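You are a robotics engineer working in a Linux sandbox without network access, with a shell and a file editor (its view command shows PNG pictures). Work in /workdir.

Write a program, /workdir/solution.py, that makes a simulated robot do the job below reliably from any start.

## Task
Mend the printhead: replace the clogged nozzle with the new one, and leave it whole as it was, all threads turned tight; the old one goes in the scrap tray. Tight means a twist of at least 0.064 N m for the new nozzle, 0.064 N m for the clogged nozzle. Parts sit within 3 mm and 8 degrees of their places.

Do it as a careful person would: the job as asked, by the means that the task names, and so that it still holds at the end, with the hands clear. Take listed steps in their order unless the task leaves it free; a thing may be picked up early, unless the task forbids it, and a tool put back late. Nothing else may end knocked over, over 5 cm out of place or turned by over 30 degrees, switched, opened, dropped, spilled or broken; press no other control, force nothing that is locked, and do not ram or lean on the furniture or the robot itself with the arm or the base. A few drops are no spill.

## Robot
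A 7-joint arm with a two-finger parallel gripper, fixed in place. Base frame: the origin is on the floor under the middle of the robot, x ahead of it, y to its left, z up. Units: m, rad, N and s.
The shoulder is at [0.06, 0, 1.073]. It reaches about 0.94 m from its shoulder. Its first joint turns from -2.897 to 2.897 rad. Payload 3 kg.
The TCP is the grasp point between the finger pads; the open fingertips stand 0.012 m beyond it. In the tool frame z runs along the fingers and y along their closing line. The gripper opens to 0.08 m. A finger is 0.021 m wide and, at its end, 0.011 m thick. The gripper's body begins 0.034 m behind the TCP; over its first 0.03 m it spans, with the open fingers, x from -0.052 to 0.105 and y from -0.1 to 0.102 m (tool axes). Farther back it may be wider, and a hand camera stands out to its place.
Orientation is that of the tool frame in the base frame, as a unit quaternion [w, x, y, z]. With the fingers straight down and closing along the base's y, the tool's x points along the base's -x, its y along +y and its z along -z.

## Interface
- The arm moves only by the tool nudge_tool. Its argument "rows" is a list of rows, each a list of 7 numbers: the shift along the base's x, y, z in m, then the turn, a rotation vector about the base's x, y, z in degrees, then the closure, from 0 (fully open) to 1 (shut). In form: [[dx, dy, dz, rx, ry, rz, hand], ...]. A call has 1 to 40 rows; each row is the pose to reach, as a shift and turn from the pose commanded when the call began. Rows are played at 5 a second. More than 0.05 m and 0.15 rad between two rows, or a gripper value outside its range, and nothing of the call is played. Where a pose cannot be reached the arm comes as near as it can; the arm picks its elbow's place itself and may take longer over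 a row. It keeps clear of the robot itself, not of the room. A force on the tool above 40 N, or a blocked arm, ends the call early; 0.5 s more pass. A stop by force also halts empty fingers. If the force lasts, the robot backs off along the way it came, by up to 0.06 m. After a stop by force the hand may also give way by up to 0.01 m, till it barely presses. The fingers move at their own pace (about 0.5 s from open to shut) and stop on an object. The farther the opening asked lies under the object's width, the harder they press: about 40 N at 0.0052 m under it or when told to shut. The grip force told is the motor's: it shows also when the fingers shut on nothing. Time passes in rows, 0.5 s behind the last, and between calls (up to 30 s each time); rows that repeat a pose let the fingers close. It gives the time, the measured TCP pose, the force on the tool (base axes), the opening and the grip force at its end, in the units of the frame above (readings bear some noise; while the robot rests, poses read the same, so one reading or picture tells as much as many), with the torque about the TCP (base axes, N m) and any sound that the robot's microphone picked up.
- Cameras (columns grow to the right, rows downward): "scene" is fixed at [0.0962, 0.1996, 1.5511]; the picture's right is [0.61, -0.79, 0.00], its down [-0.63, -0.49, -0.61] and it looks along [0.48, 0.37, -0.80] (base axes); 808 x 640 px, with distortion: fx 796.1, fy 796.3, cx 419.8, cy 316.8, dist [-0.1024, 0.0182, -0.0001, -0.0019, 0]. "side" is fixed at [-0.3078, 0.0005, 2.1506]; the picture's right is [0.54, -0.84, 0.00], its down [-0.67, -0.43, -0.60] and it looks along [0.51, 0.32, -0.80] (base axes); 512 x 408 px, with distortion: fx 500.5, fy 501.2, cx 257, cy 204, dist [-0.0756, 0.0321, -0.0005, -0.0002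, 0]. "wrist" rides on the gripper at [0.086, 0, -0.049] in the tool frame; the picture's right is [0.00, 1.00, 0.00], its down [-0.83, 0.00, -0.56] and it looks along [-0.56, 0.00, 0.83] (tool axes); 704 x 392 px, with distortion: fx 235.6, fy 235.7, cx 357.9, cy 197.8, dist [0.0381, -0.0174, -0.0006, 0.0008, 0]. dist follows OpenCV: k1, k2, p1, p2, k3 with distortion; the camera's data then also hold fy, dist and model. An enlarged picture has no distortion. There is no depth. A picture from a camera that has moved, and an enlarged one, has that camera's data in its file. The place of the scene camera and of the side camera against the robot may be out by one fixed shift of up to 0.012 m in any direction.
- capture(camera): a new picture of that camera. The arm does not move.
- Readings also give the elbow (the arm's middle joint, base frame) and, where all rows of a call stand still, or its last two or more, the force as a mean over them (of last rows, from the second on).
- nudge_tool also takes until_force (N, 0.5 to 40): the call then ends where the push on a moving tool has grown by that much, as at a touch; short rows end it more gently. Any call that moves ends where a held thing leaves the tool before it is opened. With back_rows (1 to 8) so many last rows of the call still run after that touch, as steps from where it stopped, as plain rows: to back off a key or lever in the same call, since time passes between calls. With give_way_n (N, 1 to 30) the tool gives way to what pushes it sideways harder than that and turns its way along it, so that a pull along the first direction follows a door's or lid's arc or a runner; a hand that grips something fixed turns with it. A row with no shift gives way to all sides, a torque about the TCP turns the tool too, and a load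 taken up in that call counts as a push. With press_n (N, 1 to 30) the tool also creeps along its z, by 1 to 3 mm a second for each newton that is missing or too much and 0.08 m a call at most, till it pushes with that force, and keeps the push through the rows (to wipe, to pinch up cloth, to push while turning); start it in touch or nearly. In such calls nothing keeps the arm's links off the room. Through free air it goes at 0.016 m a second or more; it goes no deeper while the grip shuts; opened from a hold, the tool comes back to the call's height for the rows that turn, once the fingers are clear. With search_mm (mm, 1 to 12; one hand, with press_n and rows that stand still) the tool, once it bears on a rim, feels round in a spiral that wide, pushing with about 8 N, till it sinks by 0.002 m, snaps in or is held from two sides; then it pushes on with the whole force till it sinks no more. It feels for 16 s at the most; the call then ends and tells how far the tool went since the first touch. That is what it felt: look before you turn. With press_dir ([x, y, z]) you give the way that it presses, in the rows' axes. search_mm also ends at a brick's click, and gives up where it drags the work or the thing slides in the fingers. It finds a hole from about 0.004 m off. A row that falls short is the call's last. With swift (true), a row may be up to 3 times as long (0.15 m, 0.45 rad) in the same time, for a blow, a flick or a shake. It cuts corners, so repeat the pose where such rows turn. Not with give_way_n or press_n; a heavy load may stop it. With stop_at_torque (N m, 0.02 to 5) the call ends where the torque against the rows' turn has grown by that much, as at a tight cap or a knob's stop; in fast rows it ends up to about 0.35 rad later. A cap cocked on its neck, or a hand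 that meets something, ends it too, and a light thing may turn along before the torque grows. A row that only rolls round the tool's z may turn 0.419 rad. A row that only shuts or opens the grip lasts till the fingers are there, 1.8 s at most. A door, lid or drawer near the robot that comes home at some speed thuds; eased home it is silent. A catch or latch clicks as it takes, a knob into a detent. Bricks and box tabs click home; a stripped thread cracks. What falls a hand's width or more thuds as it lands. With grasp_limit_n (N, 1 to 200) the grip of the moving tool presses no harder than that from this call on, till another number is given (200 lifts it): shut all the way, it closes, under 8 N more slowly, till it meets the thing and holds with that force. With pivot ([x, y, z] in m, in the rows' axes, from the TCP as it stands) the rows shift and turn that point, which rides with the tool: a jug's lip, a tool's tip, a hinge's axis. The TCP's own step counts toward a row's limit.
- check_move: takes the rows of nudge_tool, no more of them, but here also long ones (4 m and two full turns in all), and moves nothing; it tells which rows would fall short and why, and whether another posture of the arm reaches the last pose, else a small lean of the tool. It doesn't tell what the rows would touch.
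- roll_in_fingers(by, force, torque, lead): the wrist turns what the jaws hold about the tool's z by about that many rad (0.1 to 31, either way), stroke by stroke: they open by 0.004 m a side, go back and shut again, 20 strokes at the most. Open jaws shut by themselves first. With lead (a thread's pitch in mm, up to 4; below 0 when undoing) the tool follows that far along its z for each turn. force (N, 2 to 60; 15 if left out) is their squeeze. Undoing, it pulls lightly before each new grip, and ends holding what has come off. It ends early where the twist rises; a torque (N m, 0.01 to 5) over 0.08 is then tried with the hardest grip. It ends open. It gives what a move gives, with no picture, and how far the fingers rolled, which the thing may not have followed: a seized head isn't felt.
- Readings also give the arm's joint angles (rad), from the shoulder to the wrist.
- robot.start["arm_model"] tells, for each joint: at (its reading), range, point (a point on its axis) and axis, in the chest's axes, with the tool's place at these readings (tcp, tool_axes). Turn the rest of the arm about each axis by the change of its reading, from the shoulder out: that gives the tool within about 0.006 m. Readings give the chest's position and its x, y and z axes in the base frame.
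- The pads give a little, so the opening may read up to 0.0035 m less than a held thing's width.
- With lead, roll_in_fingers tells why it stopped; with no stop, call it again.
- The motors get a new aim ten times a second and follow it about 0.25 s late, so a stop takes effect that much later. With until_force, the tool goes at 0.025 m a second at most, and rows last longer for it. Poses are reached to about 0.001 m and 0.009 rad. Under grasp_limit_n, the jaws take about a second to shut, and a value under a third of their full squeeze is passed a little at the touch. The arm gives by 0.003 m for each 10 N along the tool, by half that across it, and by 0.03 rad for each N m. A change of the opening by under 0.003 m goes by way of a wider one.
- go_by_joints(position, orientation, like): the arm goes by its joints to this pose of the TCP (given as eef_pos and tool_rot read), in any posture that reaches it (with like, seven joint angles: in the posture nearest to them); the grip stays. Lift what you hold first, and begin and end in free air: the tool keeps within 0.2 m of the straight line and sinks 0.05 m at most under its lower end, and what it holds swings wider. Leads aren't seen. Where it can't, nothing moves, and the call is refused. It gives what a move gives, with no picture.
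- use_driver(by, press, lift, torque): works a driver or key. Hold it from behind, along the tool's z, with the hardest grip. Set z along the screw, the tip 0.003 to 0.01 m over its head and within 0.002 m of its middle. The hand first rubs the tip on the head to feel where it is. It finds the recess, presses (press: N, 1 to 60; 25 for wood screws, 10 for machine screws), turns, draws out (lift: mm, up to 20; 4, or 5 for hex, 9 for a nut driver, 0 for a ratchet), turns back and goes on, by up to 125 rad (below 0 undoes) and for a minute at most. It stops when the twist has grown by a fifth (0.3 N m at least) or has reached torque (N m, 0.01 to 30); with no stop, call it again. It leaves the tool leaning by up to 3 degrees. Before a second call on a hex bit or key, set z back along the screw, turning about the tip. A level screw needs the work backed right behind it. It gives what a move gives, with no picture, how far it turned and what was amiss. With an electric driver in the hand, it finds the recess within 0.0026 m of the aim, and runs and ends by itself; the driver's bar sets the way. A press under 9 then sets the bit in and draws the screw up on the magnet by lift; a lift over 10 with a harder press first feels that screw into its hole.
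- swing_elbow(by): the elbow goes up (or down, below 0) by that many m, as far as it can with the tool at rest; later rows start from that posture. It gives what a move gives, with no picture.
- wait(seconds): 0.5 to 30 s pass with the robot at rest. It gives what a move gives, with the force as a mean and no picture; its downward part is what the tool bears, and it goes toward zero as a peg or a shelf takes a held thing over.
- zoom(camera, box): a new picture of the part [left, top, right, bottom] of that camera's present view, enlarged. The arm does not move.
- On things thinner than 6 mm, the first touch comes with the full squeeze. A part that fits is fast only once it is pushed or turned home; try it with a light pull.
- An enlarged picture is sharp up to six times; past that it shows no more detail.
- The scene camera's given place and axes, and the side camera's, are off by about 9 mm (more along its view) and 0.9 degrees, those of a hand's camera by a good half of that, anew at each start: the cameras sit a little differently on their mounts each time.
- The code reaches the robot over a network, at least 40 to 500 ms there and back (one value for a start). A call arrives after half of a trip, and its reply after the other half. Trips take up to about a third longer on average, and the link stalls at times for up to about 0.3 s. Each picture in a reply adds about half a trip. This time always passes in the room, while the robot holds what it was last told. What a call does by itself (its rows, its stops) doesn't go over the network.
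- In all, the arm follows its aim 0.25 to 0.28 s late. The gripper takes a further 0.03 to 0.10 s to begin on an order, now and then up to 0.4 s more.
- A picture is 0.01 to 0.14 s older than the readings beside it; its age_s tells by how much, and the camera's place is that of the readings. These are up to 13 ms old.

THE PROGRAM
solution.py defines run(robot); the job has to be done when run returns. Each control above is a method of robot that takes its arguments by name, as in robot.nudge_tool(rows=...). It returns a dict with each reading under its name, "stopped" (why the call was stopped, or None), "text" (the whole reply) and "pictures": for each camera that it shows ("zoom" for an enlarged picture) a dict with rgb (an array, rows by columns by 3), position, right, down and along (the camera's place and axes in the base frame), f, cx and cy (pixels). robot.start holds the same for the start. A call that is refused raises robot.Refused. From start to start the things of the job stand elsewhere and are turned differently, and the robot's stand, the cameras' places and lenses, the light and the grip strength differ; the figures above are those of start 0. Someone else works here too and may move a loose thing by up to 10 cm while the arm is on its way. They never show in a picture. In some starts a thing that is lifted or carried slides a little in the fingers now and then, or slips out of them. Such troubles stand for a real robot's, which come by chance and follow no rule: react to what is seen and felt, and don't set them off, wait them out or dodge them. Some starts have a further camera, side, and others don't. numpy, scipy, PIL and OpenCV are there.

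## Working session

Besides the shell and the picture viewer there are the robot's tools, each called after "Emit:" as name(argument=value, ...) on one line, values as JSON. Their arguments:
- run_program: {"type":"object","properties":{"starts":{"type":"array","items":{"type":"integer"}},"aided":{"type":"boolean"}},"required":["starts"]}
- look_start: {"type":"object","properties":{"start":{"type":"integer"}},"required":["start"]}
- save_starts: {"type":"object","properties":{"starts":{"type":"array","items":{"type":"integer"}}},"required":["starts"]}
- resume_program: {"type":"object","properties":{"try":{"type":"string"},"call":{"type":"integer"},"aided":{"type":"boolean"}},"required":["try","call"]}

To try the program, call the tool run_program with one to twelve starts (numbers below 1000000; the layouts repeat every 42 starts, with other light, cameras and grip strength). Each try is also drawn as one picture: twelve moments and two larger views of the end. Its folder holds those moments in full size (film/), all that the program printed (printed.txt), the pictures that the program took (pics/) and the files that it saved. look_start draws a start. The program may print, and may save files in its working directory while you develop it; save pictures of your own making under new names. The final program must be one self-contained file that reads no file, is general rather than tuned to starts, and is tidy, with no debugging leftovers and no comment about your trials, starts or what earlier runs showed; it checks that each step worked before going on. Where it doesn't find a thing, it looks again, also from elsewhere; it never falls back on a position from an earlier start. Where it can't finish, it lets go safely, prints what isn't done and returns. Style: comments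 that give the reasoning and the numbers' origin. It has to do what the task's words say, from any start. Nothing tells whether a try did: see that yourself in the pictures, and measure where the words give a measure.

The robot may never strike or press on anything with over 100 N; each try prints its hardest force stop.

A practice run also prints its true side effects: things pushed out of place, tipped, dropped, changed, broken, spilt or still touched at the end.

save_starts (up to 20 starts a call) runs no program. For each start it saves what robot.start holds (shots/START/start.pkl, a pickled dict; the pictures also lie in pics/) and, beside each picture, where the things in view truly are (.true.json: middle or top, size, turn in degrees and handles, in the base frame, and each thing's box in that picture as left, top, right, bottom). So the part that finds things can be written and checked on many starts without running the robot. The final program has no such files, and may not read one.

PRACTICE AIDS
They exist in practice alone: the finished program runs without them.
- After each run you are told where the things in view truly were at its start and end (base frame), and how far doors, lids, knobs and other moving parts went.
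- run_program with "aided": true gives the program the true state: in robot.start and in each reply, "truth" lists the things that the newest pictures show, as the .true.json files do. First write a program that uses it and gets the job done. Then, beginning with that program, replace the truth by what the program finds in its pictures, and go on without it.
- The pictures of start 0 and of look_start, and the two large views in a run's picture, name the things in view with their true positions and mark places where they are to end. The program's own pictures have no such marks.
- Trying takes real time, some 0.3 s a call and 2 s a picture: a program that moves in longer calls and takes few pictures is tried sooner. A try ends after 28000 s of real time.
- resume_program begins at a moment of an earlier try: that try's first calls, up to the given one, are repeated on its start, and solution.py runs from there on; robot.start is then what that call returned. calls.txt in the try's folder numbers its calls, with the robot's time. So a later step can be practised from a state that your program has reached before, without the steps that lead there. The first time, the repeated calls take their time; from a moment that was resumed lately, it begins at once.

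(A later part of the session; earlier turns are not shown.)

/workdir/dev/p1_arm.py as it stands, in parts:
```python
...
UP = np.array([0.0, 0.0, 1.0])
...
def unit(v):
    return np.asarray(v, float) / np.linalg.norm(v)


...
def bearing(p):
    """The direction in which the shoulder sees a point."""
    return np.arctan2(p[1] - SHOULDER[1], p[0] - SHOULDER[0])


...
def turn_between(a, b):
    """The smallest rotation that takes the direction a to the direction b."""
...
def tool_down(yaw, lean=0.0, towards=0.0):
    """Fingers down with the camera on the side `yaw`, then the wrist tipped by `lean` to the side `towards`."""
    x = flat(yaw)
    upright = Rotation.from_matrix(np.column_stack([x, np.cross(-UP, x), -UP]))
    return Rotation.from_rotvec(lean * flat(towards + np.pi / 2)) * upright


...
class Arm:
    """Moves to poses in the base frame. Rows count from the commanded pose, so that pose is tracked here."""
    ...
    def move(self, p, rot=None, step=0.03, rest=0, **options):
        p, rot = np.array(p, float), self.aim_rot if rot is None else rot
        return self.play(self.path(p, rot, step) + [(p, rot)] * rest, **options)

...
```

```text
survey [-1.  0.  0.] [0.1  0.05 0.11] [1.108, 0.021, -0.136, 2.154, 0.005, 0.967, 0.089] 0.239 None
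survey [-0.3  0.2 -0.2] [0.1  0.05 0.  ] [1.042, 0.131, -0.169, 2.014, 0.028, 0.998, -0.019] 0.203 None
survey [-0.4  0.9 -1.1] [0.1  0.05 0.  ] [0.986, 0.024, -0.201, 2.154, 0.007, 0.965, -0.096] 0.238 None
cal [ 1.5  0.2 -1.2] [0.1  0.05 0.  ] [1.086, 0.386, -0.227, 1.888, 0.112, 0.88, -0.075] 0.173 None
cal [-0.3 -0.4 -0.5] [-0.25 -0.06 -0.02] [1.262, 0.555, -0.414, 1.869, 0.3, 0.782, 1.119] 0.169 None
cal [-0.1 -0.1  0. ] [-0.1   0.05  0.08] [0.831, 0.511, 0.052, 1.874, -0.04, 0.759, -1.285] 0.169 None
cal [-0.7 -0.6  0. ] [-0.08  0.16  0.19] [0.682, 0.382, 0.169, 2.187, -0.258, 0.148, -1.901] 0.249 None
cal [ 0.2  0.1 -0.1] [-0.03  0.2   0.28] [1.108, 0.478, -0.183, 2.126, 0.447, 0.122, -0.351] 0.236 None
cal [-0.4  0.4 -0.4] [ 0.15 -0.06  0.11] [1.199, 0.623, -0.354, 1.78, 0.291, 0.787, -0.18] 0.15 None

start 17: the program ran to its end; ended at 43 s after 28 calls; force stops 0; side effects: none; picture: runs/012_start17/film.png
truly, at the start (base frame, m): new nozzle middle [0.365, 0.642, 0.76], turned 132.0 degrees; heater cover middle [0.48, 0.606, 0.818], turned 0.0 degrees; scrap tray top [0.343, 0.714, 0.744], turned 4.0 degrees
truly, at the end (base frame, m): new nozzle middle [0.365, 0.642, 0.76], turned 132.0 degrees; heater cover middle [0.48, 0.606, 0.818], turned 0.0 degrees; clogged nozzle middle [0.48, 0.606, 0.821], turned 0.0 degrees; scrap tray top [0.343, 0.714, 0.744], turned 4.0 degrees; nozzle block middle [0.318, 0.574, 0.753], turned -11.0 degrees; scrap tray middle [0.343, 0.714, 0.751], turned 4.0 degrees; leaflet middle [0.48, 0.88, 0.873], turned -1.0 degrees; long finger link middle [0.167, 0.574, 0.795], turned to 85.0 degrees (shut 0.0, open 95.0); printed long finger middle [0.167, 0.597, 0.78], turned 0.0 degrees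; long finger tip middle [0.169, 0.549, 0.777], turned to 85.0 degrees (shut 0.0, open 95.0); ring finger link middle [0.119, 0.598, 0.814], turned to 0.0 degrees (shut 0.0, open 95.0); ring finger tip middle [0.114, 0.598, 0.852], turned to 0.0 degrees (shut 0.0, open 95.0); printed ring finger middle [0.121, 0.598, 0.78], turned 0.0 degrees; thumb tip middle [0.075, 0.598, 0.82], turned to 0.0 degrees (shut 0.0, open 95.0); printed thumb middle [0.075, 0.598, 0.78], turned 0.0 degrees; finger holder middle [0.075, 0.606, 0.758], turned 0.0 degrees
truly, parts that move: long finger link turns from 0 (shut) to 95 (open) degrees: 85 at the start, 85 to 85 on the way, 85 at the end; ring finger tip turns from 0 (shut) to 95 (open) degrees: 0 at the start, 0 to 0 on the way, 0 at the end; long finger tip turns from 0 (shut) to 95 (open) degrees: 85 at the start, 85 to 85 on the way, 85 at the end; ring finger link turns from 0 (shut) to 95 (open) degrees: 0 at the start, 0 to 0 on the way, 0 at the end; thumb tip turns from 0 (shut) to 95 (open) degrees: 0 at the start, 0 to 0 on the way, 0 at the end; index finger tip turns from 0 (shut) to 95 (open) degrees: 0 at the start, 0 to 0 on the way, 0 at the end; index finger link turns from 0 (shut) to 95 (open) degrees: 0 at the start, 0 to 0 on the way, 0 at the end
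survey [-0.3 -0.7 -0.1] [ 0.2   0.11 -0.09] [0.717, 0.25, 0.267, 1.861, -0.072, 1.04, 0.049] 0.166 None
survey [-1.3 -0.6  0.3] [ 0.2   0.11 -0.09] [0.77, 0.257, 0.298, 1.854, -0.084, 1.044, 0.138] 0.164 None
survey [-0.3  0.5  0.4] [ 0.15  0.21 -0.09] [0.733, 0.377, 0.267, 1.677, -0.106, 1.101, 0.066] 0.126 None
survey [-0.1  0.1 -0.5] [0.15 0.21 0.01] [0.653, 0.257, 0.251, 1.848, -0.07, 1.044, -0.035] 0.163 None
cal [-0.4  0.1 -0.2] [0.2  0.11 0.01] [0.796, 0.62, 0.213, 1.51, -0.14, 1.026, 0.079] 0.095 None
cal [ 0.3 -0.1  0.1] [ 0.11 -0.02  0.14] [0.979, 0.737, -0.017, 1.484, 0.016, 0.92, 1.299] 0.09 None
cal [-0.6  0.2 -0.4] [-0.05 -0.1  -0.18] [0.618, 0.796, 0.449, 1.47, -0.391, 0.963, -1.096] 0.09 None
cal [-0.   0.1 -0.2] [-0.09  0.01 -0.1 ] [0.463, 0.646, 0.513, 1.827, -0.714, 0.372, -1.614] 0.168 None
cal [-0.8  0.   0.2] [ 0.21 -0.07  0.18] [0.86, 0.646, 0.101, 1.822, -0.176, 0.241, 0.122] 0.158 None
cal [-0.3  0.5 -0.6] [ 0.05 -0.1   0.16] [0.887, 0.833, 0.106, 1.361, -0.098, 0.951, 0.049] 0.07 None

start 23: the program ran to its end; ended at 34 s after 28 calls; force stops 0; side effects: none; picture: runs/012_start23/film.png
truly, at the start (base frame, m): new nozzle middle [0.17, 0.429, 0.76], turned 51.0 degrees; heater cover middle [0.28, 0.506, 0.818], turned 0.0 degrees; clogged nozzle middle [0.28, 0.506, 0.821], turned 0.0 degrees; scrap tray top [0.318, 0.614, 0.744], turned -85.0 degrees; ring finger tip middle [-0.086, 0.498, 0.852], turned to 0.0 degrees (shut 0.0, open 95.0); long finger link middle [-0.033, 0.474, 0.795], turned to 85.0 degrees (shut 0.0, open 95.0); ring finger link middle [-0.082, 0.498, 0.814], turned to 0.0 degrees (shut 0.0, open 95.0); index finger tip middle [-0.159, 0.498, 0.85], turned to 0.0 degrees (shut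 0.0, open 95.0); long finger tip middle [-0.031, 0.449, 0.777], turned to 85.0 degrees (shut 0.0, open 95.0); thumb tip middle [-0.125, 0.498, 0.82], turned to 0.0 degrees (shut 0.0, open 95.0); printed long finger middle [-0.033, 0.497, 0.78], turned 0.0 degrees; printed ring finger middle [-0.079, 0.498, 0.78], turned 0.0 degrees; index finger link middle [-0.167, 0.498, 0.814], turned to 0.0 degrees (shut 0.0, open 95.0); printed thumb middle [-0.125, 0.498, 0.78], turned 0.0 degrees; printed index finger middle [-0.171, 0.498, 0.78], turned 0.0 degrees; finger holder middle [-0.125, 0.506, 0.758], turned 0.0 degrees
truly, at the end (base frame, m): new nozzle middle [0.17, 0.429, 0.76], turned 51.0 degrees; heater cover middle [0.28, 0.506, 0.818], turned 0.0 degrees; clogged nozzle middle [0.28, 0.506, 0.821], turned 0.0 degrees; scrap tray top [0.318, 0.614, 0.744], turned -85.0 degrees; scrap tray middle [0.318, 0.614, 0.751], turned -85.0 degrees; nozzle block middle [0.152, 0.497, 0.753], turned 15.0 degrees; leaflet middle [0.28, 0.785, 0.873], turned 1.0 degrees; long finger link middle [-0.033, 0.474, 0.795], turned to 85.0 degrees (shut 0.0, open 95.0); printed long finger middle [-0.033, 0.497, 0.78], turned 0.0 degrees; long finger tip middle [-0.031, 0.449, 0.777], turned to 85.0 degrees (shut 0.0, open 95.0); ring finger link middle [-0.082, 0.498, 0.814], turned to 0.0 degrees (shut 0.0, open 95.0); ring finger tip middle [-0.086, 0.498, 0.852], turned to 0.0 degrees (shut 0.0, open 95.0); printed ring finger middle [-0.079, 0.498, 0.78], turned 0.0 degrees; thumb tip middle [-0.125, 0.498, 0.82], turned to 0.0 degrees (shut 0.0, open 95.0); printed thumb middle [-0.125, 0.498, 0.78], turned 0.0 degrees; finger holder middle [-0.125, 0.506, 0.758], turned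 0.0 degrees
truly, parts that move: ring finger tip turns from 0 (shut) to 95 (open) degrees: 0 at the start, 0 to 0 on the way, 0 at the end; long finger link turns from 0 (shut) to 95 (open) degrees: 85 at the start, 85 to 85 on the way, 85 at the end; ring finger link turns from 0 (shut) to 95 (open) degrees: 0 at the start, 0 to 0 on the way, 0 at the end; index finger tip turns from 0 (shut) to 95 (open) degrees: 0 at the start, 0 to 0 on the way, 0 at the end; long finger tip turns from 0 (shut) to 95 (open) degrees: 85 at the start, 85 to 85 on the way, 85 at the end; thumb tip turns from 0 (shut) to 95 (open) degrees: 0 at the start, 0 to 0 on the way, 0 at the end; index finger link turns from 0 (shut) to 95 (open) degrees: 0 at the start, 0 to 0 on the way, 0 at the end
survey [ 0.1 -0.4 -1.7] [ 0.25  0.03 -0.01] [1.121, -0.298, 0.038, 2.512, 0.016, 0.925, -0.012] 0.34 None
survey [ 0.2 -0.3 -0.3] [ 0.25  0.03 -0.01] [1.203, -0.291, 0.072, 2.501, 0.026, 0.929, 0.094] 0.337 None
survey [ 0.6  2.6 -0.6] [ 0.1   0.06 -0.01] [1.143, -0.169, 0.017, 2.377, 0.005, 0.932, -0.003] 0.3 None
survey [-0.6  1.6  0.4] [ 0.25  0.03 -0.01] [1.086, -0.288, -0.038, 2.496, -0.012, 0.93, -0.103] 0.335 None
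cal [-0.6 -1.3  0.5] [ 0.25  0.03 -0.01] [1.122, 0.089, 0.038, 2.304, -0.003, 0.747, 0.003] 0.28 None
cal [0.8 0.7 0.4] [ 0.11 -0.12  0.12] [1.271, 0.262, -0.106, 2.288, 0.045, 0.592, 1.276] 0.275 None
cal [ 0.2 -0.3 -0.1] [ 0.11 -0.04 -0.15] [0.895, 0.269, 0.26, 2.288, -0.122, 0.595, -1.222] 0.276 None
cal [0.2 0.3 0.7] [0.18 0.12 0.24] [0.817, 0.162, 0.269, 2.543, -0.408, 0.005, -1.777] 0.354 None
cal [0.4 0.2 0.1] [0.04 0.02 0.01] [1.232, 0.262, -0.01, 2.506, 0.326, -0.065, -0.271] 0.342 None
cal [-0.9  0.3  1.2] [-0.06  0.1  -0.07] [1.482, 0.353, -0.312, 2.213, 0.188, 0.6, -0.127] 0.255 None

start 25: the program ran to its end; ended at 32 s after 28 calls; force stops 0; side effects: none; picture: runs/012_start25/film.png
truly, at the start (base frame, m): new nozzle middle [0.58, 0.678, 0.76], turned 95.0 degrees; heater cover middle [0.43, 0.606, 0.818], turned 0.0 degrees; clogged nozzle middle [0.43, 0.606, 0.821], turned 0.0 degrees; scrap tray top [0.347, 0.69, 0.744], turned -129.0 degrees
truly, at the end (base frame, m): new nozzle middle [0.58, 0.678, 0.76], turned 95.0 degrees; heater cover middle [0.43, 0.606, 0.818], turned 0.0 degrees; clogged nozzle middle [0.43, 0.606, 0.821], turned 0.0 degrees; scrap tray top [0.347, 0.69, 0.744], turned -129.0 degrees; scrap tray middle [0.347, 0.69, 0.751], turned -129.0 degrees; nozzle block middle [0.214, 0.652, 0.753], turned -37.0 degrees; leaflet middle [0.436, 0.89, 0.873], turned -3.0 degrees; long finger link middle [0.117, 0.574, 0.795], turned to 85.0 degrees (shut 0.0, open 95.0); printed long finger middle [0.117, 0.597, 0.78], turned 0.0 degrees; long finger tip middle [0.119, 0.549, 0.777], turned to 85.0 degrees (shut 0.0, open 95.0); ring finger link middle [0.069, 0.598, 0.814], turned to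 0.0 degrees (shut 0.0, open 95.0); ring finger tip middle [0.064, 0.598, 0.852], turned to 0.0 degrees (shut 0.0, open 95.0); printed ring finger middle [0.071, 0.598, 0.78], turned 0.0 degrees; thumb tip middle [0.025, 0.598, 0.82], turned to 0.0 degrees (shut 0.0, open 95.0); printed thumb middle [0.025, 0.598, 0.78], turned 0.0 degrees; finger holder middle [0.025, 0.606, 0.758], turned 0.0 degrees
truly, parts that move: long finger link turns from 0 (shut) to 95 (open) degrees: 85 at the start, 85 to 85 on the way, 85 at the end; ring finger tip turns from 0 (shut) to 95 (open) degrees: 0 at the start, 0 to 0 on the way, 0 at the end; long finger tip turns from 0 (shut) to 95 (open) degrees: 85 at the start, 85 to 85 on the way, 85 at the end; ring finger link turns from 0 (shut) to 95 (open) degrees: 0 at the start, 0 to 0 on the way, 0 at the end; thumb tip turns from 0 (shut) to 95 (open) degrees: 0 at the start, 0 to 0 on the way, 0 at the end; index finger tip turns from 0 (shut) to 95 (open) degrees: 0 at the start, 0 to 0 on the way, 0 at the end; index finger link turns from 0 (shut) to 95 (open) degrees: 0 at the start, 0 to 0 on the way, 0 at the end
survey [ 0.1 -0.2  0.1] [ 0.11 -0.2  -0.03] [1.023, 0.162, 0.0, 1.97, -0.002, 1.005, 0.003] 0.192 None
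survey [ 0.7 -0.8  0.5] [ 0.11 -0.2  -0.03] [1.066, 0.168, 0.04, 1.963, -0.01, 1.007, 0.093] 0.19 None
survey [ 0.4 -0.5  0.3] [ 0.04  0.16 -0.08] [1.063, 0.281, -0.045, 1.803, 0.016, 1.058, -0.009] 0.153 None
survey [-0.4 -0.6 -0.2] [ 0.04  0.16 -0.08] [1.004, 0.169, -0.068, 1.962, 0.016, 1.012, -0.094] 0.189 None
cal [-0.8 -0.2 -0.2] [ 0.04  0.16 -0.08] [1.04, 0.522, -0.021, 1.655, 0.014, 0.965, -0.007] 0.122 None
cal [ 0.4 -0.1 -0.5] [0.13 0.1  0.08] [1.229, 0.67, -0.244, 1.627, 0.201, 0.867, 1.189] 0.117 None
cal [-0.1 -0.1  0. ] [-0.11  0.05 -0.01] [0.826, 0.67, 0.234, 1.625, -0.19, 0.873, -1.197] 0.117 None
cal [-0.2  0.2 -0.9] [ 0.09 -0.08  0.11] [0.688, 0.527, 0.316, 1.967, -0.476, 0.257, -1.754] 0.196 None
cal [ 0.4  0.2 -0.6] [ 0.03  0.   -0.1 ] [1.122, 0.585, -0.089, 1.936, 0.175, 0.188, -0.126] 0.184 None
cal [-0.1  0.3 -0.4] [-0.04 -0.16 -0.03] [1.15, 0.747, -0.157, 1.52, 0.136, 0.885, -0.075] 0.097 None
```

```bash
cd /workdir; python3 - <<'E'
import pickle,cv2,numpy as np
ims=[]
for s in (0,2,5,6,10,14,16,23,25):
    L=pickle.load(open(f'runs/012_start{s}/log.pkl','rb'))
    ims.append(cv2.resize(L[0]['pic']['rgb'],(640,356)))
cv2.imwrite('c.png',np.vstack([np.hstack(ims[i:i+3]) for i in (0,3,6)])[...,::-1])
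L=pickle.load(open(f'runs/012_start0/log.pkl','rb'))
for d in L:
    p=d['pic']; Rc=np.array([p['right'],p['down'],p['along']]).T
    print(np.round(d['R'].T@(p['position']-d['p']),4),np.round((d['R'].T@Rc).T.ravel(),4))
print([t for t in L[0]['truth'] if t['name']=='leaflet'])
E
```

```text
[ 0.0865  0.0001 -0.0496] [-5.000e-04  9.999e-01 -1.300e-03 -8.263e-01 -1.200e-03 -5.633e-01
 -5.632e-01  8.000e-04  8.263e-01]
[ 0.0865  0.0001 -0.0492] [-2.000e-04  1.000e+00 -1.500e-03 -8.264e-01 -1.100e-03 -5.632e-01
 -5.632e-01  1.100e-03  8.264e-01]
[ 0.0863  0.0004 -0.0498] [-1.000e-04  1.000e+00 -1.000e-03 -8.263e-01 -7.000e-04 -5.633e-01
 -5.633e-01  7.000e-04  8.263e-01]
[ 0.0865  0.0004 -0.0494] [-5.000e-04  1.000e+00 -1.200e-03 -8.264e-01 -1.100e-03 -5.632e-01
 -5.632e-01  8.000e-04  8.263e-01]
[ 0.0865  0.0001 -0.0497] [-6.000e-04  1.000e+00 -1.300e-03 -8.263e-01 -1.200e-03 -5.633e-01
 -5.632e-01  7.000e-04  8.263e-01]
[ 0.0862 -0.0006 -0.0497] [ 9.0000e-04  1.0001e+00 -1.7000e-03 -8.2780e-01 -2.0000e-04 -5.6100e-01
 -5.6100e-01  1.8000e-03  8.2770e-01]
[ 0.0858  0.0005 -0.0493] [-4.000e-04  1.000e+00  2.200e-03 -8.261e-01  9.000e-04 -5.636e-01
 -5.636e-01 -2.100e-03  8.261e-01]
[ 0.0858  0.0001 -0.0495] [-1.000e-03  1.000e+00  2.100e-03 -8.265e-01  3.000e-04 -5.629e-01
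 -5.629e-01 -2.200e-03  8.266e-01]
[ 0.0862  0.0002 -0.0496] [-7.0000e-04  1.0001e+00 -6.0000e-04 -8.2590e-01 -9.0000e-04 -5.6380e-01
 -5.6380e-01  1.0000e-04  8.2600e-01]
[ 0.0862  0.0003 -0.0494] [-2.200e-03  1.000e+00 -2.100e-03 -8.260e-01 -3.000e-03 -5.635e-01
 -5.637e-01  6.000e-04  8.260e-01]
[{'name': 'leaflet', 'centre': [0.585, 0.74, 0.873], 'size': [0.42, 0.193, 0.265], 'yaw': -9.0, 'tilt': 0, 'foot_top_z': [0.74, 1.005]}]
```

View /workdir/c.png

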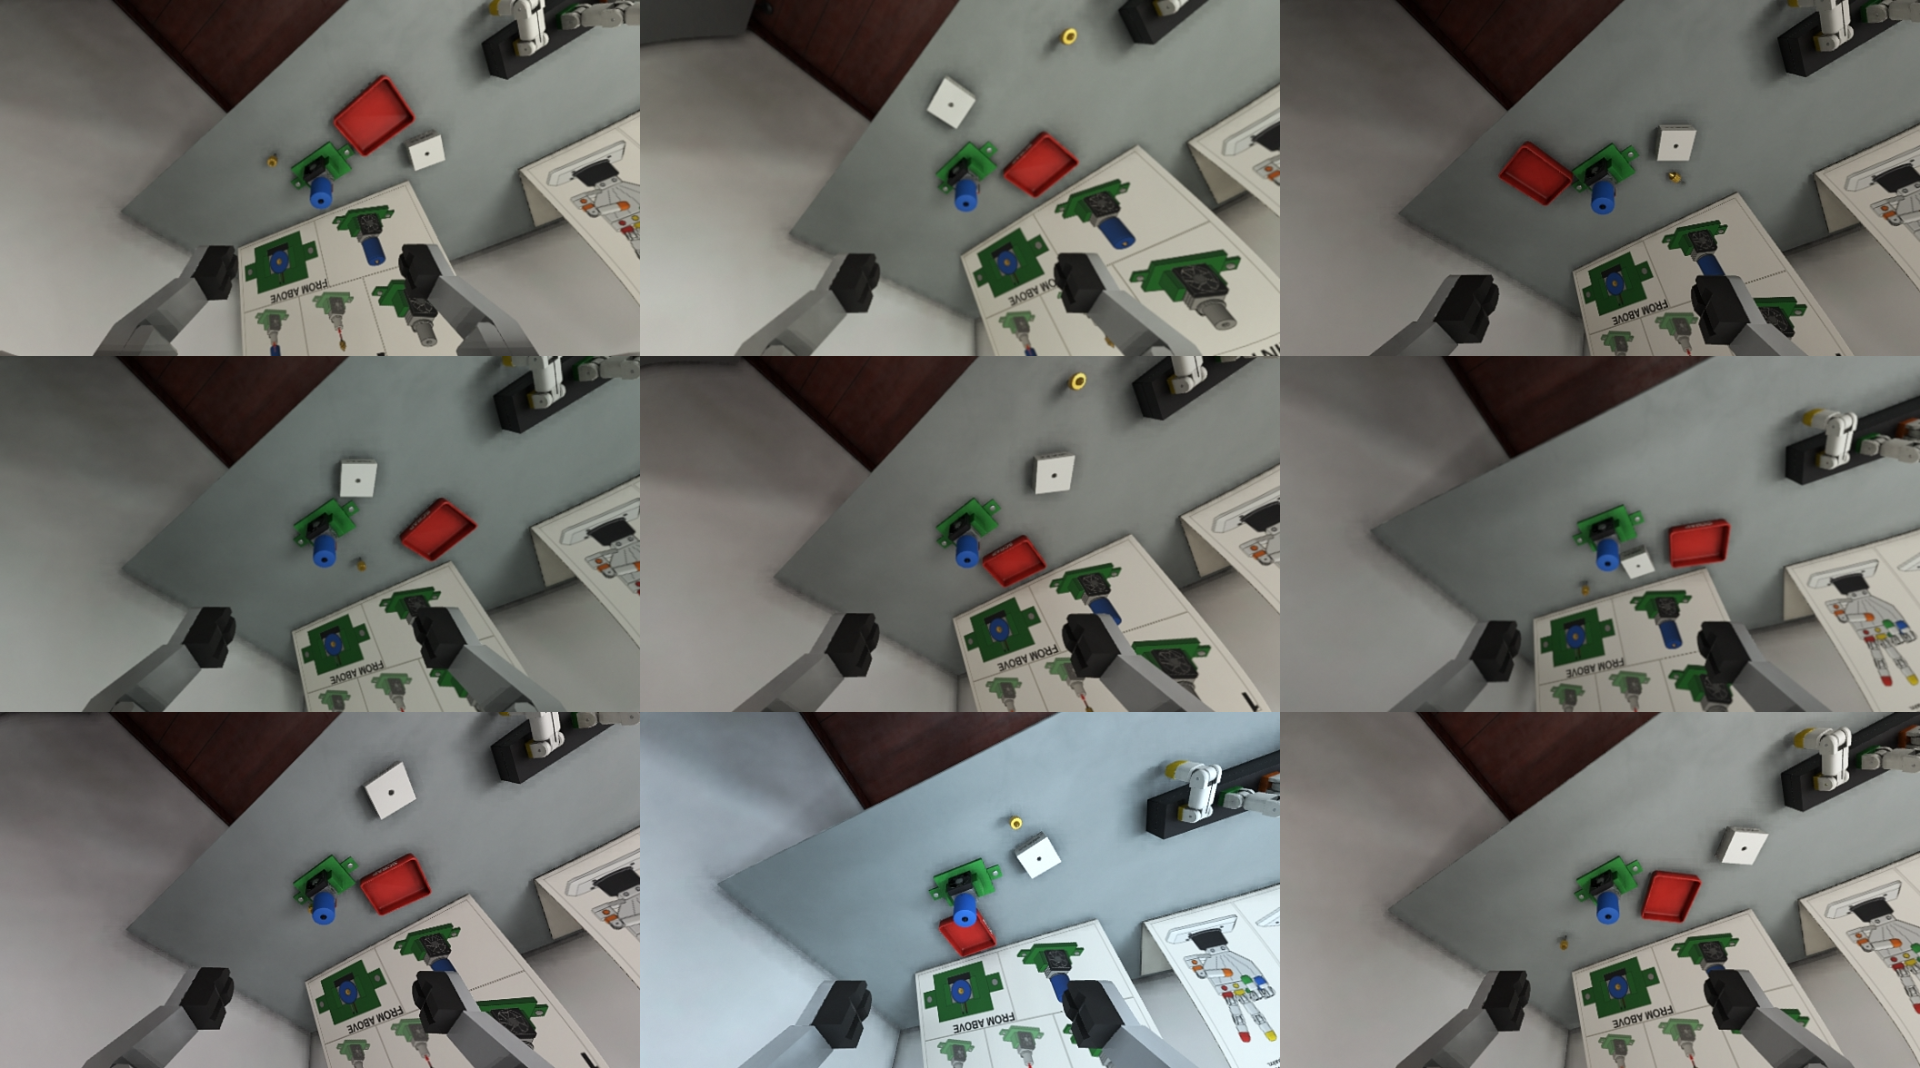

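```bash
cd /workdir; cat > dev/p2_vision.py <<'E'


# ---------------------------------------------------------------------------------------------- pictures

class Lens:
    """What is learnt about one camera during the run: its colour cast and how it sits on its mount."""

    def __init__(self):
        self.gain = None
        self.shift = np.zeros(6)  # in the camera's own axes: 3 in m, then a rotation vector

    def balance(self, rgb):
        """Table and walls are grey and fill most of a wide picture, so its median colour is the cast."""
        pixels = rgb[::4, ::4].reshape(-1, 3).astype(float)
        grey = np.median(pixels[pixels.min(axis=1) >= min(45, np.median(pixels.min(axis=1)))], axis=0) + 1
        self.gain = (grey.mean() / grey).astype(np.float32)


class View:
    """One picture, freed of distortion and colour cast."""

    def __init__(self, picture, lens, fingers=None):
        self.lens, self.fingers = lens, fingers
        self.f, self.centre = float(picture["f"]), np.array([picture["cx"], picture["cy"]], float)
        self.given_p = np.array(picture["position"], float)
        self.given_rot = Rotation.from_matrix(np.column_stack([picture[k] for k in ("right", "down", "along")]))
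        rgb = np.ascontiguousarray(picture["rgb"], np.uint8)
        if lens.gain is None:
            lens.balance(rgb)
        if picture.get("dist") is not None:
            lens_matrix = np.array([[self.f, 0, self.centre[0]], [0, picture["fy"], self.centre[1]], [0, 0, 1]])
            ideal = lens_matrix.copy()
            ideal[1, 1] = self.f
            rgb = cv2.undistort(rgb, lens_matrix, np.array(picture["dist"], float), None, ideal)
        self.rgb = cv2.GaussianBlur(rgb.astype(np.float32), (0, 0), 0.6) * lens.gain
        self.size = np.array(rgb.shape[1::-1])
        self.masks = {}

    def pose(self):
        shift = self.lens.shift
        return (self.given_p + self.given_rot.apply(shift[:3]),
                (self.given_rot * Rotation.from_rotvec(shift[3:])).as_matrix())

    def project(self, points):
        p, axes = self.pose()
        local = (np.asarray(points) - p) @ axes
        return self.centre + self.f * local[..., :2] / np.maximum(local[..., 2:], 1e-3)

    def depth(self, point):
        p, axes = self.pose()
        return (point - p) @ axes[:, 2]

    def rays(self, pixels):
        xy = (np.asarray(pixels, float) - self.centre) / self.f
        return np.concatenate([xy, np.ones_like(xy[..., :1])], axis=-1) @ self.pose()[1].T

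    def at_height(self, pixels, z):
        p, rays = self.pose()[0], self.rays(pixels)
        return p + rays * ((z - p[2]) / np.minimum(rays[..., 2:], -1e-3))

    def within(self, pixels, margin=0):
        return np.all((pixels >= margin) & (pixels <= self.size - 1 - margin), axis=-1)

    def mask(self, colour):
        if colour not in self.masks:
            r, g, b = np.moveaxis(self.rgb, 2, 0)
            self.masks[colour] = COLOURS[colour](r, g, b).astype(np.uint8)
        return self.masks[colour]

    def hand_mask(self):
        """Where the fingers stand in the picture, with a margin for the camera's error."""
        if "hand" not in self.masks:
            mask = np.zeros(self.size[::-1], np.uint8)
            if self.fingers is not None:
                for part in self.fingers:
                    cv2.fillConvexPoly(mask, cv2.convexHull(np.int32(self.project(part).clip(-9000, 9000))), 1)
            self.masks["hand"] = mask
        return self.masks["hand"]

    def blobs(self, colour, least=6):
        """The middle, the area and the pixels of each patch of a colour."""
        mask = cv2.morphologyEx(self.mask(colour), cv2.MORPH_CLOSE, np.ones((3, 3), np.uint8))
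        count, labels, stats, middles = cv2.connectedComponentsWithStats(mask)
        return [(middles[i], stats[i, 4], np.argwhere(labels == i)[:, ::-1])
                for i in range(1, count) if stats[i, 4] >= least]


# Ratios of the channels hold in light and shade alike; the small offsets keep grain in the dark out.
COLOURS = {
    "blue": lambda r, g, b: (b > 1.7 * r + 6) & (b > 1.25 * g + 4),
    "brass": lambda r, g, b: (r > 1.4 * b + 8) & (g > 1.25 * b + 4) & (g > 0.52 * r) & (g < 1.05 * r),
    "red": lambda r, g, b: (r > 2.1 * g + 12) & (r > 2.1 * b + 12),
    "green": lambda r, g, b: (g > 1.45 * r + 5) & (g > 1.45 * b + 5),
}


def sample(image, pixels):
    pixels = np.asarray(pixels, np.float32)
    return cv2.remap(image, pixels[..., 0], pixels[..., 1], cv2.INTER_LINEAR, borderMode=cv2.BORDER_REPLICATE)


# ------------------------------------------------------------------------------------------ round things

class Shape:
    """A thing turned about an axis: convex parts, each a list of (height along the axis, radius)."""

    def __init__(self, colour, parts):
        self.colour, self.parts = colour, parts
        angles = np.linspace(0, 2 * np.pi, 60, endpoint=False)
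        self.points = [np.array([[r * np.cos(a), r * np.sin(a), h] for h, r in part for a in angles])
                       for part in parts]


COVER = Shape("blue", [[(-0.020, 0.0161), (0.020, 0.0161)]])
NEW = Shape("brass", [[(-0.006, 0.0077), (0.006, 0.0077)], [(0.006, 0.0041), (0.009, 0.0037), (0.0148, 0.0005)]])


class Pose:
    """Where a round thing is: its middle and the direction in which its closed end or tip points."""

    def __init__(self, p, axis=UP):
        self.p, self.axis = np.array(p, float), unit(axis)

    def place(self, points):
        return self.p + turn_between(UP, self.axis).apply(points)


def hulls(shape, pose, view):
    result = []
    for points in shape.points:
        world = pose.place(points)
        pixels = view.project(world).astype(np.float32)
        order = cv2.convexHull(pixels, returnPoints=False).ravel()
        result.append((points[order], pixels[order]))
    return result


def overlap(shape, pose, view):
    """How well the thing's silhouette and its colour's patch agree (1 is best), where the fingers hide neither."""
    drawn = np.zeros(view.size[::-1], np.uint8)
    for _, pixels in hulls(shape, pose, view):
        cv2.fillConvexPoly(drawn, np.int32(pixels.clip(-9000, 9000) * 8), 1, shift=3)
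    rim = max(3, int(0.25 * np.sqrt(drawn.sum())))
    near = cv2.dilate(drawn, np.ones((2 * rim + 1, 2 * rim + 1), np.uint8))
    shown, patch = 1 - view.hand_mask(), view.mask(shape.colour) & near
    return (drawn & patch & shown).sum() / max(1, ((drawn | patch) & shown).sum())


def outline(shape, pose, view, count=90):
    """Points of the thing (in its own axes) that lie on its silhouette, and the outward normals in the picture."""
    parts, found = hulls(shape, pose, view), []
    for i, (points, pixels) in enumerate(parts):
        edges = np.roll(pixels, -1, axis=0) - pixels
        lengths = np.linalg.norm(edges, axis=1) + 1e-9
        ends = np.cumsum(lengths)
        way = (np.arange(count) + 0.5) / count * ends[-1]
        k = np.searchsorted(ends, way)
        t = (1 - (ends[k] - way) / lengths[k])[:, None]
        spots = pixels[k] + t * edges[k]
        normals = edges[k, ::-1] * [1, -1] / lengths[k, None]
        normals *= np.sign(((spots - pixels.mean(axis=0)) * normals).sum(axis=1, keepdims=True))
        keep = [all(cv2.pointPolygonTest(other, tuple(map(float, s)), True) < -1
                    for j, (_, other) in enumerate(parts) if j != i) for s in spots]
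        found.append(np.hstack([points[k] + t * (np.roll(points, -1, axis=0)[k] - points[k]), normals])[keep])
    found = np.vstack(found)
    return found[:, :3], found[:, 3:]


def edge_matches(shape, pose, view, reach):
    """Looks across the outline, `reach` m each way, for the place where the thing's colour ends."""
    points, normals = outline(shape, pose, view)
    pixels = view.project(pose.place(points))
    scale = view.f / view.depth(pose.p)
    half = int(np.clip(reach * scale, 4, 150)) + 3
    steps = np.arange(-half, half + 1)
    lines = pixels[:, None] + steps[None, :, None] * normals[:, None]
    inside = sample(view.mask(shape.colour).astype(np.float32), lines)
    ends = (inside[:, 1:-4] > 0.5) & (inside[:, 2:-3] > 0.5) & (inside[:, 3:-2] <= 0.5) & (inside[:, 5:] <= 0.5)
    k = np.where(ends, np.abs(steps[2:-3]), 999).argmin(axis=1)
    good = ends[np.arange(len(k)), k]
    # The mask's border depends on the threshold; the steepest change of colour beside it doesn't.
    fine = steps[2:-3][k][:, None] + np.arange(-3, 4.01, 0.5)
    colours = sample(view.rgb, pixels[:, None] + fine[..., None] * normals[:, None])
    slope = np.linalg.norm(colours[:, 2:] - colours[:, :-2], axis=2)
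    weight = np.maximum(slope - 0.5 * slope.max(axis=1, keepdims=True), 0) + 1e-9
    targets = pixels + normals * ((weight * fine[:, 1:-1]).sum(axis=1) / weight.sum(axis=1))[:, None]
    good &= view.within(targets, 3) & (sample(view.hand_mask(), targets[None])[0] == 0)
    return points[good], normals[good], targets[good], scale, len(points)


def fit(shape, pose, views, basis, reach=0.006, lens=None):
    """Fits a pose to the silhouettes in several views. `basis` lists the free motions as (shift, turn, spread):
    the spread is how far off the first guess may be. With a lens, its place on the hand is fitted too.
    Gives the pose and the share of the outline that was found within 0.4 mm or a pixel."""
    shifts, turns, spread = (np.array([b[i] for b in basis], float) for i in range(3))
    if lens is not None:
        spread = np.concatenate([spread, [0.005] * 3, [0.008] * 3])  # the errors that the task's text names
    first_shift = lens.shift.copy() if lens is not None else None
    x, n, share = np.zeros(len(spread)), len(basis), 0.0

    def posed(x):
        x = x * spread
        if lens is not None:
            lens.shift = first_shift + x[n:]
        return Pose(pose.p + x[:n] @ shifts, Rotation.from_rotvec(x[:n] @ turns).apply(pose.axis))

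    for narrowing in (1, 0.7, 0.4, 0.2, 0.1, 0.1):
        matches = [edge_matches(shape, posed(x), v, reach * narrowing) for v in views]
        if sum(len(m[0]) for m in matches) < 15:
            return posed(x), 0.0

        def misses(x):
            now = posed(x)
            return np.concatenate([((v.project(now.place(points)) - targets) * normals).sum(axis=1) / scale
                                   for v, (points, normals, targets, scale, _) in zip(views, matches) if len(points)])

        noise = max(0.3 * reach * narrowing, 0.00025)

        def cost(x):
            r = misses(x) / noise
            return np.concatenate([np.sign(r) * np.sqrt(np.log1p(r * r)), x])

        x = least_squares(cost, x, diff_step=None, max_nfev=12).x
        limit = np.concatenate([np.full(len(m[0]), max(0.0004, 1 / m[3])) for m in matches])
        share = (np.abs(misses(x)) < limit).sum() / sum(m[4] for m in matches)
    return posed(x), share


def shifts_along(axes, spread):
    return [(a, np.zeros(3), spread) for a in axes]


def turns_about(axes, spread):
    return [(np.zeros(3), a, spread) for a in axes]
E
cat > dev/t_cal.py <<'E'
exec(open('dev/p1_arm.py').read()+open('dev/p2_vision.py').read())
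import pickle,time,sys
np.set_printoptions(suppress=True,precision=2,linewidth=160)
for s in (0,2,3,5,6,10,14,15,16,17,23,25):
    L=pickle.load(open(f'runs/012_start{s}/log.pkl','rb'))
    lens=Lens(); View(L[0]['pic'],lens)
    V=[View(d['zoom'],lens) for d in L if d['tag']=='cal']
    c=np.array([t for t in L[-1]['truth'] if t['name']=='heater cover'][0]['centre'])
    t=time.time()
    p,sh=fit(COVER,Pose(c+[0.003,-0.002,0.003]),V,shifts_along(np.eye(3),0.02),0.012,lens)
    t=time.time()-t
    single=[(fit(COVER,p,[v],shifts_along(np.eye(3),0.02),0.002)[0].p-p.p)@v.pose()[1]*1e3 for v in V]
    print(s,(p.p-c)*1e3,round(sh,2),lens.shift[:3]*1e3,np.degrees(lens.shift[3:]),round(t,1),'lat',np.abs(np.array(single)[:,:2]).max().round(2),'depth',np.array(single)[:,2])
E
python3 dev/t_cal.py
```

```text
0 [-0.65 -0.77  1.61] 0.7 [ 2.79  5.64 -4.2 ] [1.   0.43 0.38] 0.7 lat 0.9 depth [-0.65  0.98  1.04  0.06  3.28  1.95]
2 [-0.82 -0.6   1.44] 0.73 [0.87 3.88 3.53] [ 0.68 -0.62  0.19] 1.1 lat 0.4 depth [-0.48  1.44  1.11 -0.62 -1.6  -0.23]
3 [-0.48 -1.28  1.38] 0.76 [ 1.64  3.85 -0.19] [0.82 0.48 0.05] 1.1 lat 0.54 depth [-0.2   1.68  1.39 -0.17 -1.73  1.19]
5 [-0.85 -0.74  0.62] 0.69 [ 4.45 -0.98 14.15] [ 0.74 -0.15 -0.21] 0.8 lat 0.46 depth [-0.49  1.19  1.38  0.02 -1.62  0.26]
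6 [-0.62 -0.65  1.19] 0.69 [1.29 5.61 5.95] [ 0.79 -0.26  0.32] 0.9 lat 0.81 depth [-0.48  1.15  0.7  -0.32  2.54 -0.45]
10 [-0.17 -0.31  1.85] 0.68 [-2.3   4.05  8.36] [ 0.6  -0.   -0.03] 0.8 lat 0.98 depth [-0.61  1.35  0.99 -0.37  2.84 -0.27]
14 [ 0.38 -0.99  1.17] 0.71 [-0.97  0.46  4.52] [ 1.34 -0.34 -0.02] 0.7 lat 0.99 depth [-0.54  0.91  1.05 -0.34  2.83  2.19]
15 [-0.17  0.78  1.08] 0.73 [ 2.96  3.6  -0.47] [ 1.12 -0.14 -0.09] 0.6 lat 0.4 depth [-0.69  1.65  1.42 -0.33 -1.78 -0.18]
16 [-0.42 -0.96  1.99] 0.69 [0.63 4.22 5.75] [ 1.23 -0.11 -0.64] 0.6 lat 0.78 depth [-0.27  1.28  1.07 -0.54  2.56 -0.45]
17 [-0.69 -0.62  0.84] 0.73 [0.   7.91 0.52] [0.39 0.23 0.  ] 0.9 lat 0.53 depth [-0.69  1.33  0.84 -0.17  2.39  1.32]
23 [-0.84 -0.55  1.7 ] 0.72 [-1.08  2.45 11.96] [ 1.34  0.26 -0.14] 0.9 lat 0.97 depth [-1.01  1.    0.79 -0.23  2.46  2.07]
25 [-0.39 -0.91  1.  ] 0.69 [-5.58  2.04  3.87] [ 0.93  0.42 -0.12] 0.9 lat 1.07 depth [-0.62  1.45  0.88 -0.56  2.94  2.21]
```

```bash
cd /workdir; cat > dev/t_ov.py <<'E'
exec(open('dev/p1_arm.py').read()+open('dev/p2_vision.py').read())
import pickle,time,sys
def overlay(shape,pose,v,reach=0.002):
    im=np.clip(v.rgb*1.5,0,255).astype(np.uint8).copy()
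    for _,px in hulls(shape,pose,v): cv2.polylines(im,[np.int32(px*8)],True,(255,255,0),1,cv2.LINE_AA,3)
    for t in edge_matches(shape,pose,v,reach)[2]: cv2.circle(im,tuple(np.int32(t*8)),12,(255,0,0),-1,cv2.LINE_AA,3)
    return cv2.resize(im,(704,392))
if __name__=='__main__':
    L=pickle.load(open(f'runs/012_start0/log.pkl','rb'))
    lens=Lens(); View(L[0]['pic'],lens)
    V=[View(d['zoom'],lens) for d in L if d['tag']=='cal']
    p,sh=fit(COVER,Pose([.48,.556,.818]),V,shifts_along(np.eye(3),0.02),0.012,lens)
    ims=[overlay(COVER,p,v) for v in V]
    cv2.imwrite('c.png',np.vstack([np.hstack(ims[:3]),np.hstack(ims[3:])])[...,::-1])
E
python3 dev/t_ov.py
```

```text
(no output)
```

View /workdir/c.png

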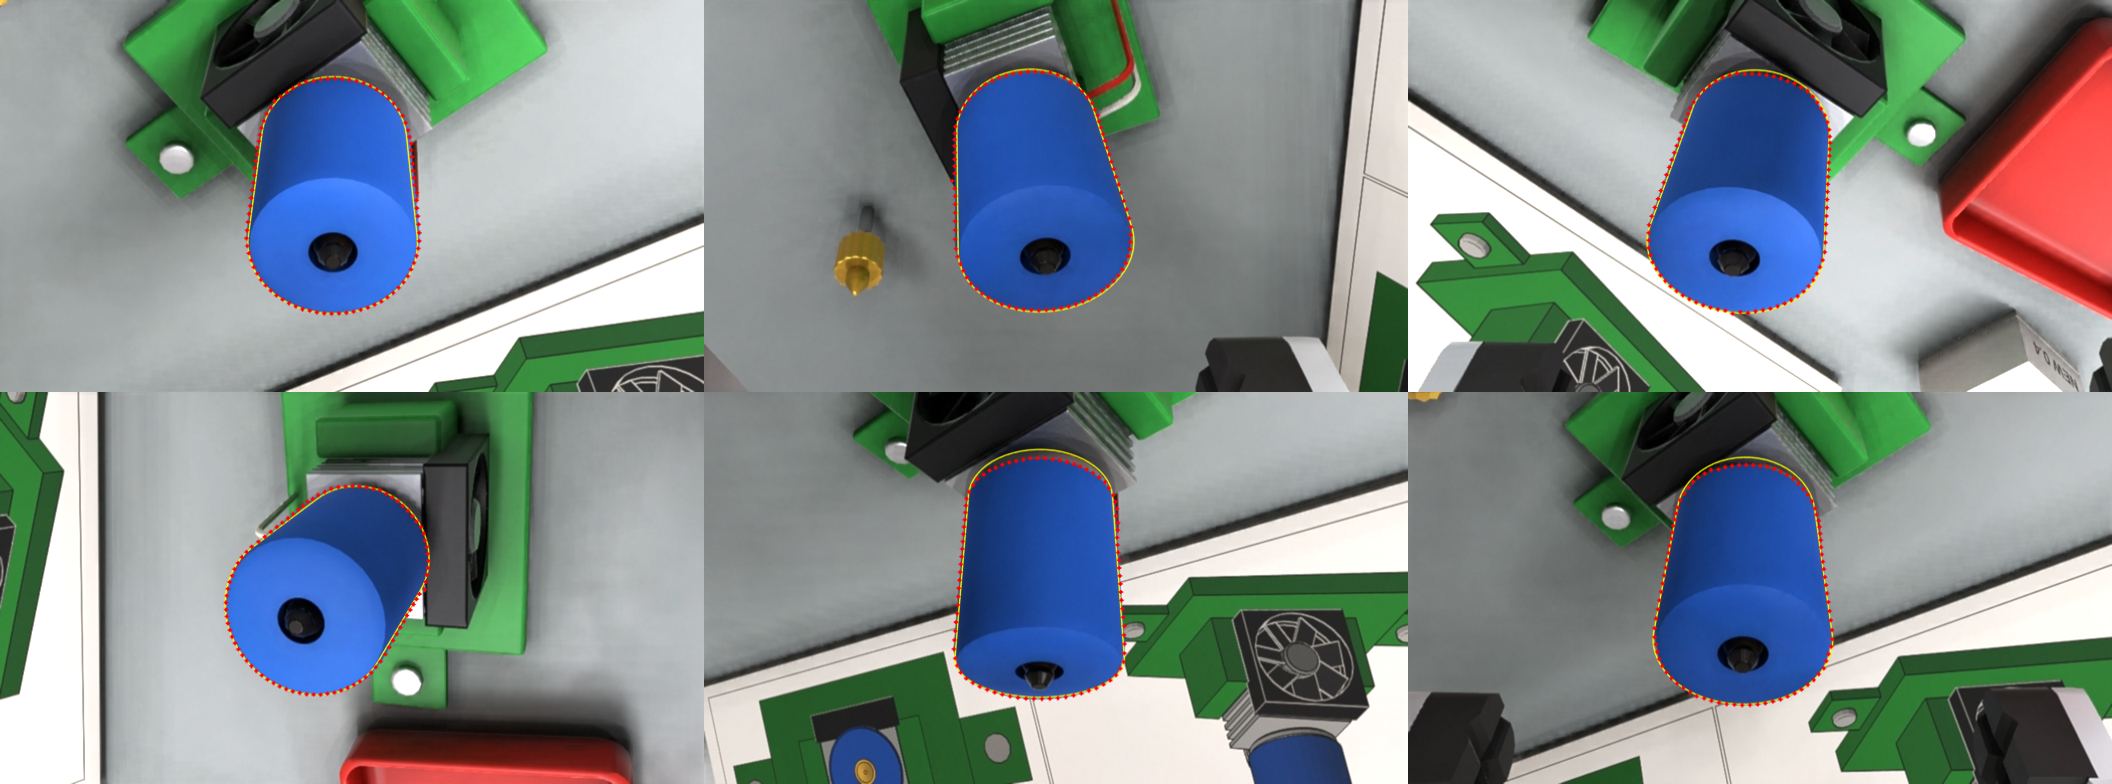

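```bash
cd /workdir; cat > dev/t_shape.py <<'E'
exec(open('dev/p1_arm.py').read()+open('dev/p2_vision.py').read())
import pickle,time,sys
np.set_printoptions(suppress=True,precision=2,linewidth=160)
D=[]
for s in (0,2,3,5,6,10,14,15,16,17,23,25):
    L=pickle.load(open(f'runs/012_start{s}/log.pkl','rb'))
    lens=Lens(); View(L[0]['pic'],lens)
    V=[View(d['zoom'],lens) for d in L if d['tag']=='cal']
    t=[t for t in L[-1]['truth'] if t['name']=='heater cover'][0]; c=np.array(t['centre'])
    p,sh=fit(COVER,Pose(c),V,shifts_along(np.eye(3),0.02),0.012,lens)
    M=[edge_matches(COVER,p,v,0.002) for v in V]
    D.append((s,lens,V,c,np.radians(t['yaw']),M,p))
ang=np.linspace(0,2*np.pi,120,endpoint=False)
def pts(q,yaw):
    out=[]
    for z,r0 in ((q[0],q[1]),(q[2],q[3])):
        r=r0+q[4]*np.cos(2*ang)+q[5]*np.sin(2*ang)+q[6]*np.cos(4*ang)+q[7]*np.cos(3*ang)+q[8]*np.sin(3*ang)
        out.append(np.c_[r*np.cos(ang+yaw)+q[9]*np.cos(yaw)-q[10]*np.sin(yaw),r*np.sin(ang+yaw)+q[9]*np.sin(yaw)+q[10]*np.cos(yaw),z+0*ang])
    return np.vstack(out)/1e3
def res(x,show=False):
    q=x[:11]; R=[]
    for i,(s,lens,V,c,yaw,M,p) in enumerate(D):
        y=x[11+9*i:20+9*i]; lens.shift=y[:6]/1e3
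        P=pts(q,yaw)+c+y[6:]/1e3
        r=np.concatenate([((v.project(P)@m[1].T).max(axis=0)-(m[2]*m[1]).sum(axis=1))/m[3]*1e3 for v,m in zip(V,M)])
        if show: print(s,y,np.median(np.abs(r)).round(3))
        R+=[r,y[:3]/50,y[3:6]/80,y[6:]/(1 if yaw==0 else 3)*3]
    return np.concatenate(R)
x=np.r_[-20,16,20,16,np.zeros(7),np.concatenate([np.r_[d[1].shift*1e3,0,0,0] for d in D])]
x=least_squares(res,x,loss='soft_l1',f_scale=0.15,max_nfev=12).x
print(x[:11]); res(x,True)
E
python3 dev/t_shape.py
```

```text
[-19.6   16.97  19.25  16.32  -0.02   0.    -0.02   0.02   0.01  -0.2   -0.15]
0 [ 3.23  1.36 -6.77  0.98  5.7   7.17 -0.05 -0.04  0.16] 0.08
2 [  0.96  -0.3    1.27  -5.18 -11.49   4.12  -0.09   0.03   0.23] 0.082
3 [ 1.88 -0.92 -2.79 -5.06  7.26  0.43  0.21 -0.57 -0.03] 0.068
5 [ 4.82 -6.08 11.91 -9.53 -4.54 -3.23 -0.14  0.05 -0.61] 0.08
6 [ 1.34  1.74  3.8  -2.06 -4.9   3.95  0.    0.08  0.02] 0.088
10 [-2.29 -0.14  6.34 -6.25 -0.6   0.25  0.85 -0.29  0.4 ] 0.066
14 [-0.95 -3.67  2.56  7.36 -6.03  1.35  0.85 -0.23 -0.13] 0.075
15 [ 3.5  -0.73 -3.17  2.22 -5.31  0.04  0.8   0.87 -0.07] 0.075
16 [  0.67   0.17   3.78   4.92  -1.81 -14.41   0.22  -0.27   0.63] 0.071
17 [ 0.02  4.3  -2.13 -8.02  4.03 -2.28 -0.12  0.06 -0.13] 0.064
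23 [-1.16 -2.04 10.11  4.77  5.09 -2.58 -0.33  0.3   0.18] 0.056
25 [-6.03 -2.03  1.56 -0.21  8.82 -2.58  0.16 -0.16 -0.13] 0.067
```

```bash
cd /workdir; sed -i 's/\[\[(-0.020, 0.0161), (0.020, 0.0161)\]\]/[[(-0.0196, 0.0170), (0.0193, 0.0163)]]/' dev/p2_vision.py; python3 dev/t_cal.py
cat dev/p1_arm.py > solution.py; cat >> solution.py <<'E'
def run(robot):
    a=Arm(robot)
    c=np.array([0.28,0.506,0.818]); b=bearing(c)
    a.move([*c[:2],1.05],tool_down(b+np.pi))
    for tgt,roll in ((c+[0,0,.09],0),(c+[0.02,0,.07],1),(c+[0,0,.1],-1)):
        a.move(tgt,tool_down(b+np.pi+roll))
        for i in range(8):
            o=robot.capture(camera='wrist') if i in(1,3,5,7) else None
            if o:
                p=o['pictures']['wrist']; Rc=np.array([p['right'],p['down'],p['along']]).T
                print(' cam',np.round((p['position']+Rc@[0,0.0862*.8265-0.0494*.563,0.0862*.563+0.0494*.8265]-tgt)*1e3,1),np.round(Rc[2],4),end='')
            else:
                a.move(tgt); print('\n',a.reply['clock'],np.round((a.p-tgt)*1e3,1),a.reply['tool_rot'],end='')
        print()
E
```

```text
0 [-0.33 -0.29  0.96] 0.86 [ 3.1   2.56 -6.58] [0.3  0.36 0.36] 1.0 lat 0.25 depth [ 0.15 -0.    0.09  0.63 -0.15  0.41]
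2 [-0.38 -0.21  0.82] 0.88 [0.88 0.68 1.4 ] [-0.08 -0.63  0.22] 0.7 lat 0.15 depth [ 0.35 -0.03  0.09  0.2   0.09  0.17]
3 [-0.04 -0.79  0.54] 0.87 [ 1.81  0.03 -2.63] [-0.08  0.43  0.01] 0.7 lat 0.17 depth [0.43 0.06 0.1  0.32 0.09 0.06]
5 [-0.42 -0.18 -0.09] 0.85 [ 4.8  -5.04 12.08] [-0.3  -0.25 -0.14] 0.9 lat 0.3 depth [ 0.06 -0.24  0.1   0.29 -0.32  0.4 ]
6 [-0.27 -0.15  0.61] 0.87 [1.27 2.69 3.93] [ 0.09 -0.26  0.21] 1.0 lat 0.2 depth [ 0.28  0.18 -0.15  0.48 -0.12  0.25]
10 [ 0.46 -0.26  1.12] 0.87 [-2.38  0.93  6.42] [-0.14 -0.01 -0.05] 1.1 lat 0.18 depth [ 0.14 -0.05  0.07  0.46 -0.33  0.12]
14 [ 0.62 -0.46  0.28] 0.89 [-0.99 -2.83  2.83] [ 0.61 -0.33  0.06] 1.1 lat 0.23 depth [ 0.59 -0.13 -0.12  0.22  0.07  0.48]
15 [0.48 0.87 0.41] 0.88 [ 3.37  0.05 -2.98] [ 0.29 -0.27 -0.04] 1.1 lat 0.17 depth [ 0.22  0.1   0.37 -0.08 -0.1   0.17]
16 [-0.05 -0.51  1.29] 0.87 [0.6  1.22 3.93] [ 0.51 -0.09 -0.78] 1.0 lat 0.18 depth [ 0.29  0.08  0.5   0.3  -0.29  0.08]
17 [-0.37 -0.14  0.19] 0.86 [-0.03  4.95 -1.81] [-0.3   0.24 -0.1 ] 1.0 lat 0.12 depth [ 0.24  0.11 -0.04  0.44  0.12  0.17]
23 [-0.58  0.03  0.91] 0.87 [-1.12 -0.88 10.16] [ 0.54  0.27 -0.12] 1.0 lat 0.24 depth [-0.07 -0.2  -0.51  0.23 -0.32  0.45]
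25 [-0.08 -0.4   0.3 ] 0.87 [-5.95 -1.24  1.81] [ 0.16  0.5  -0.09] 0.9 lat 0.22 depth [ 0.39  0.07 -0.11  0.09 -0.33  0.27]
```

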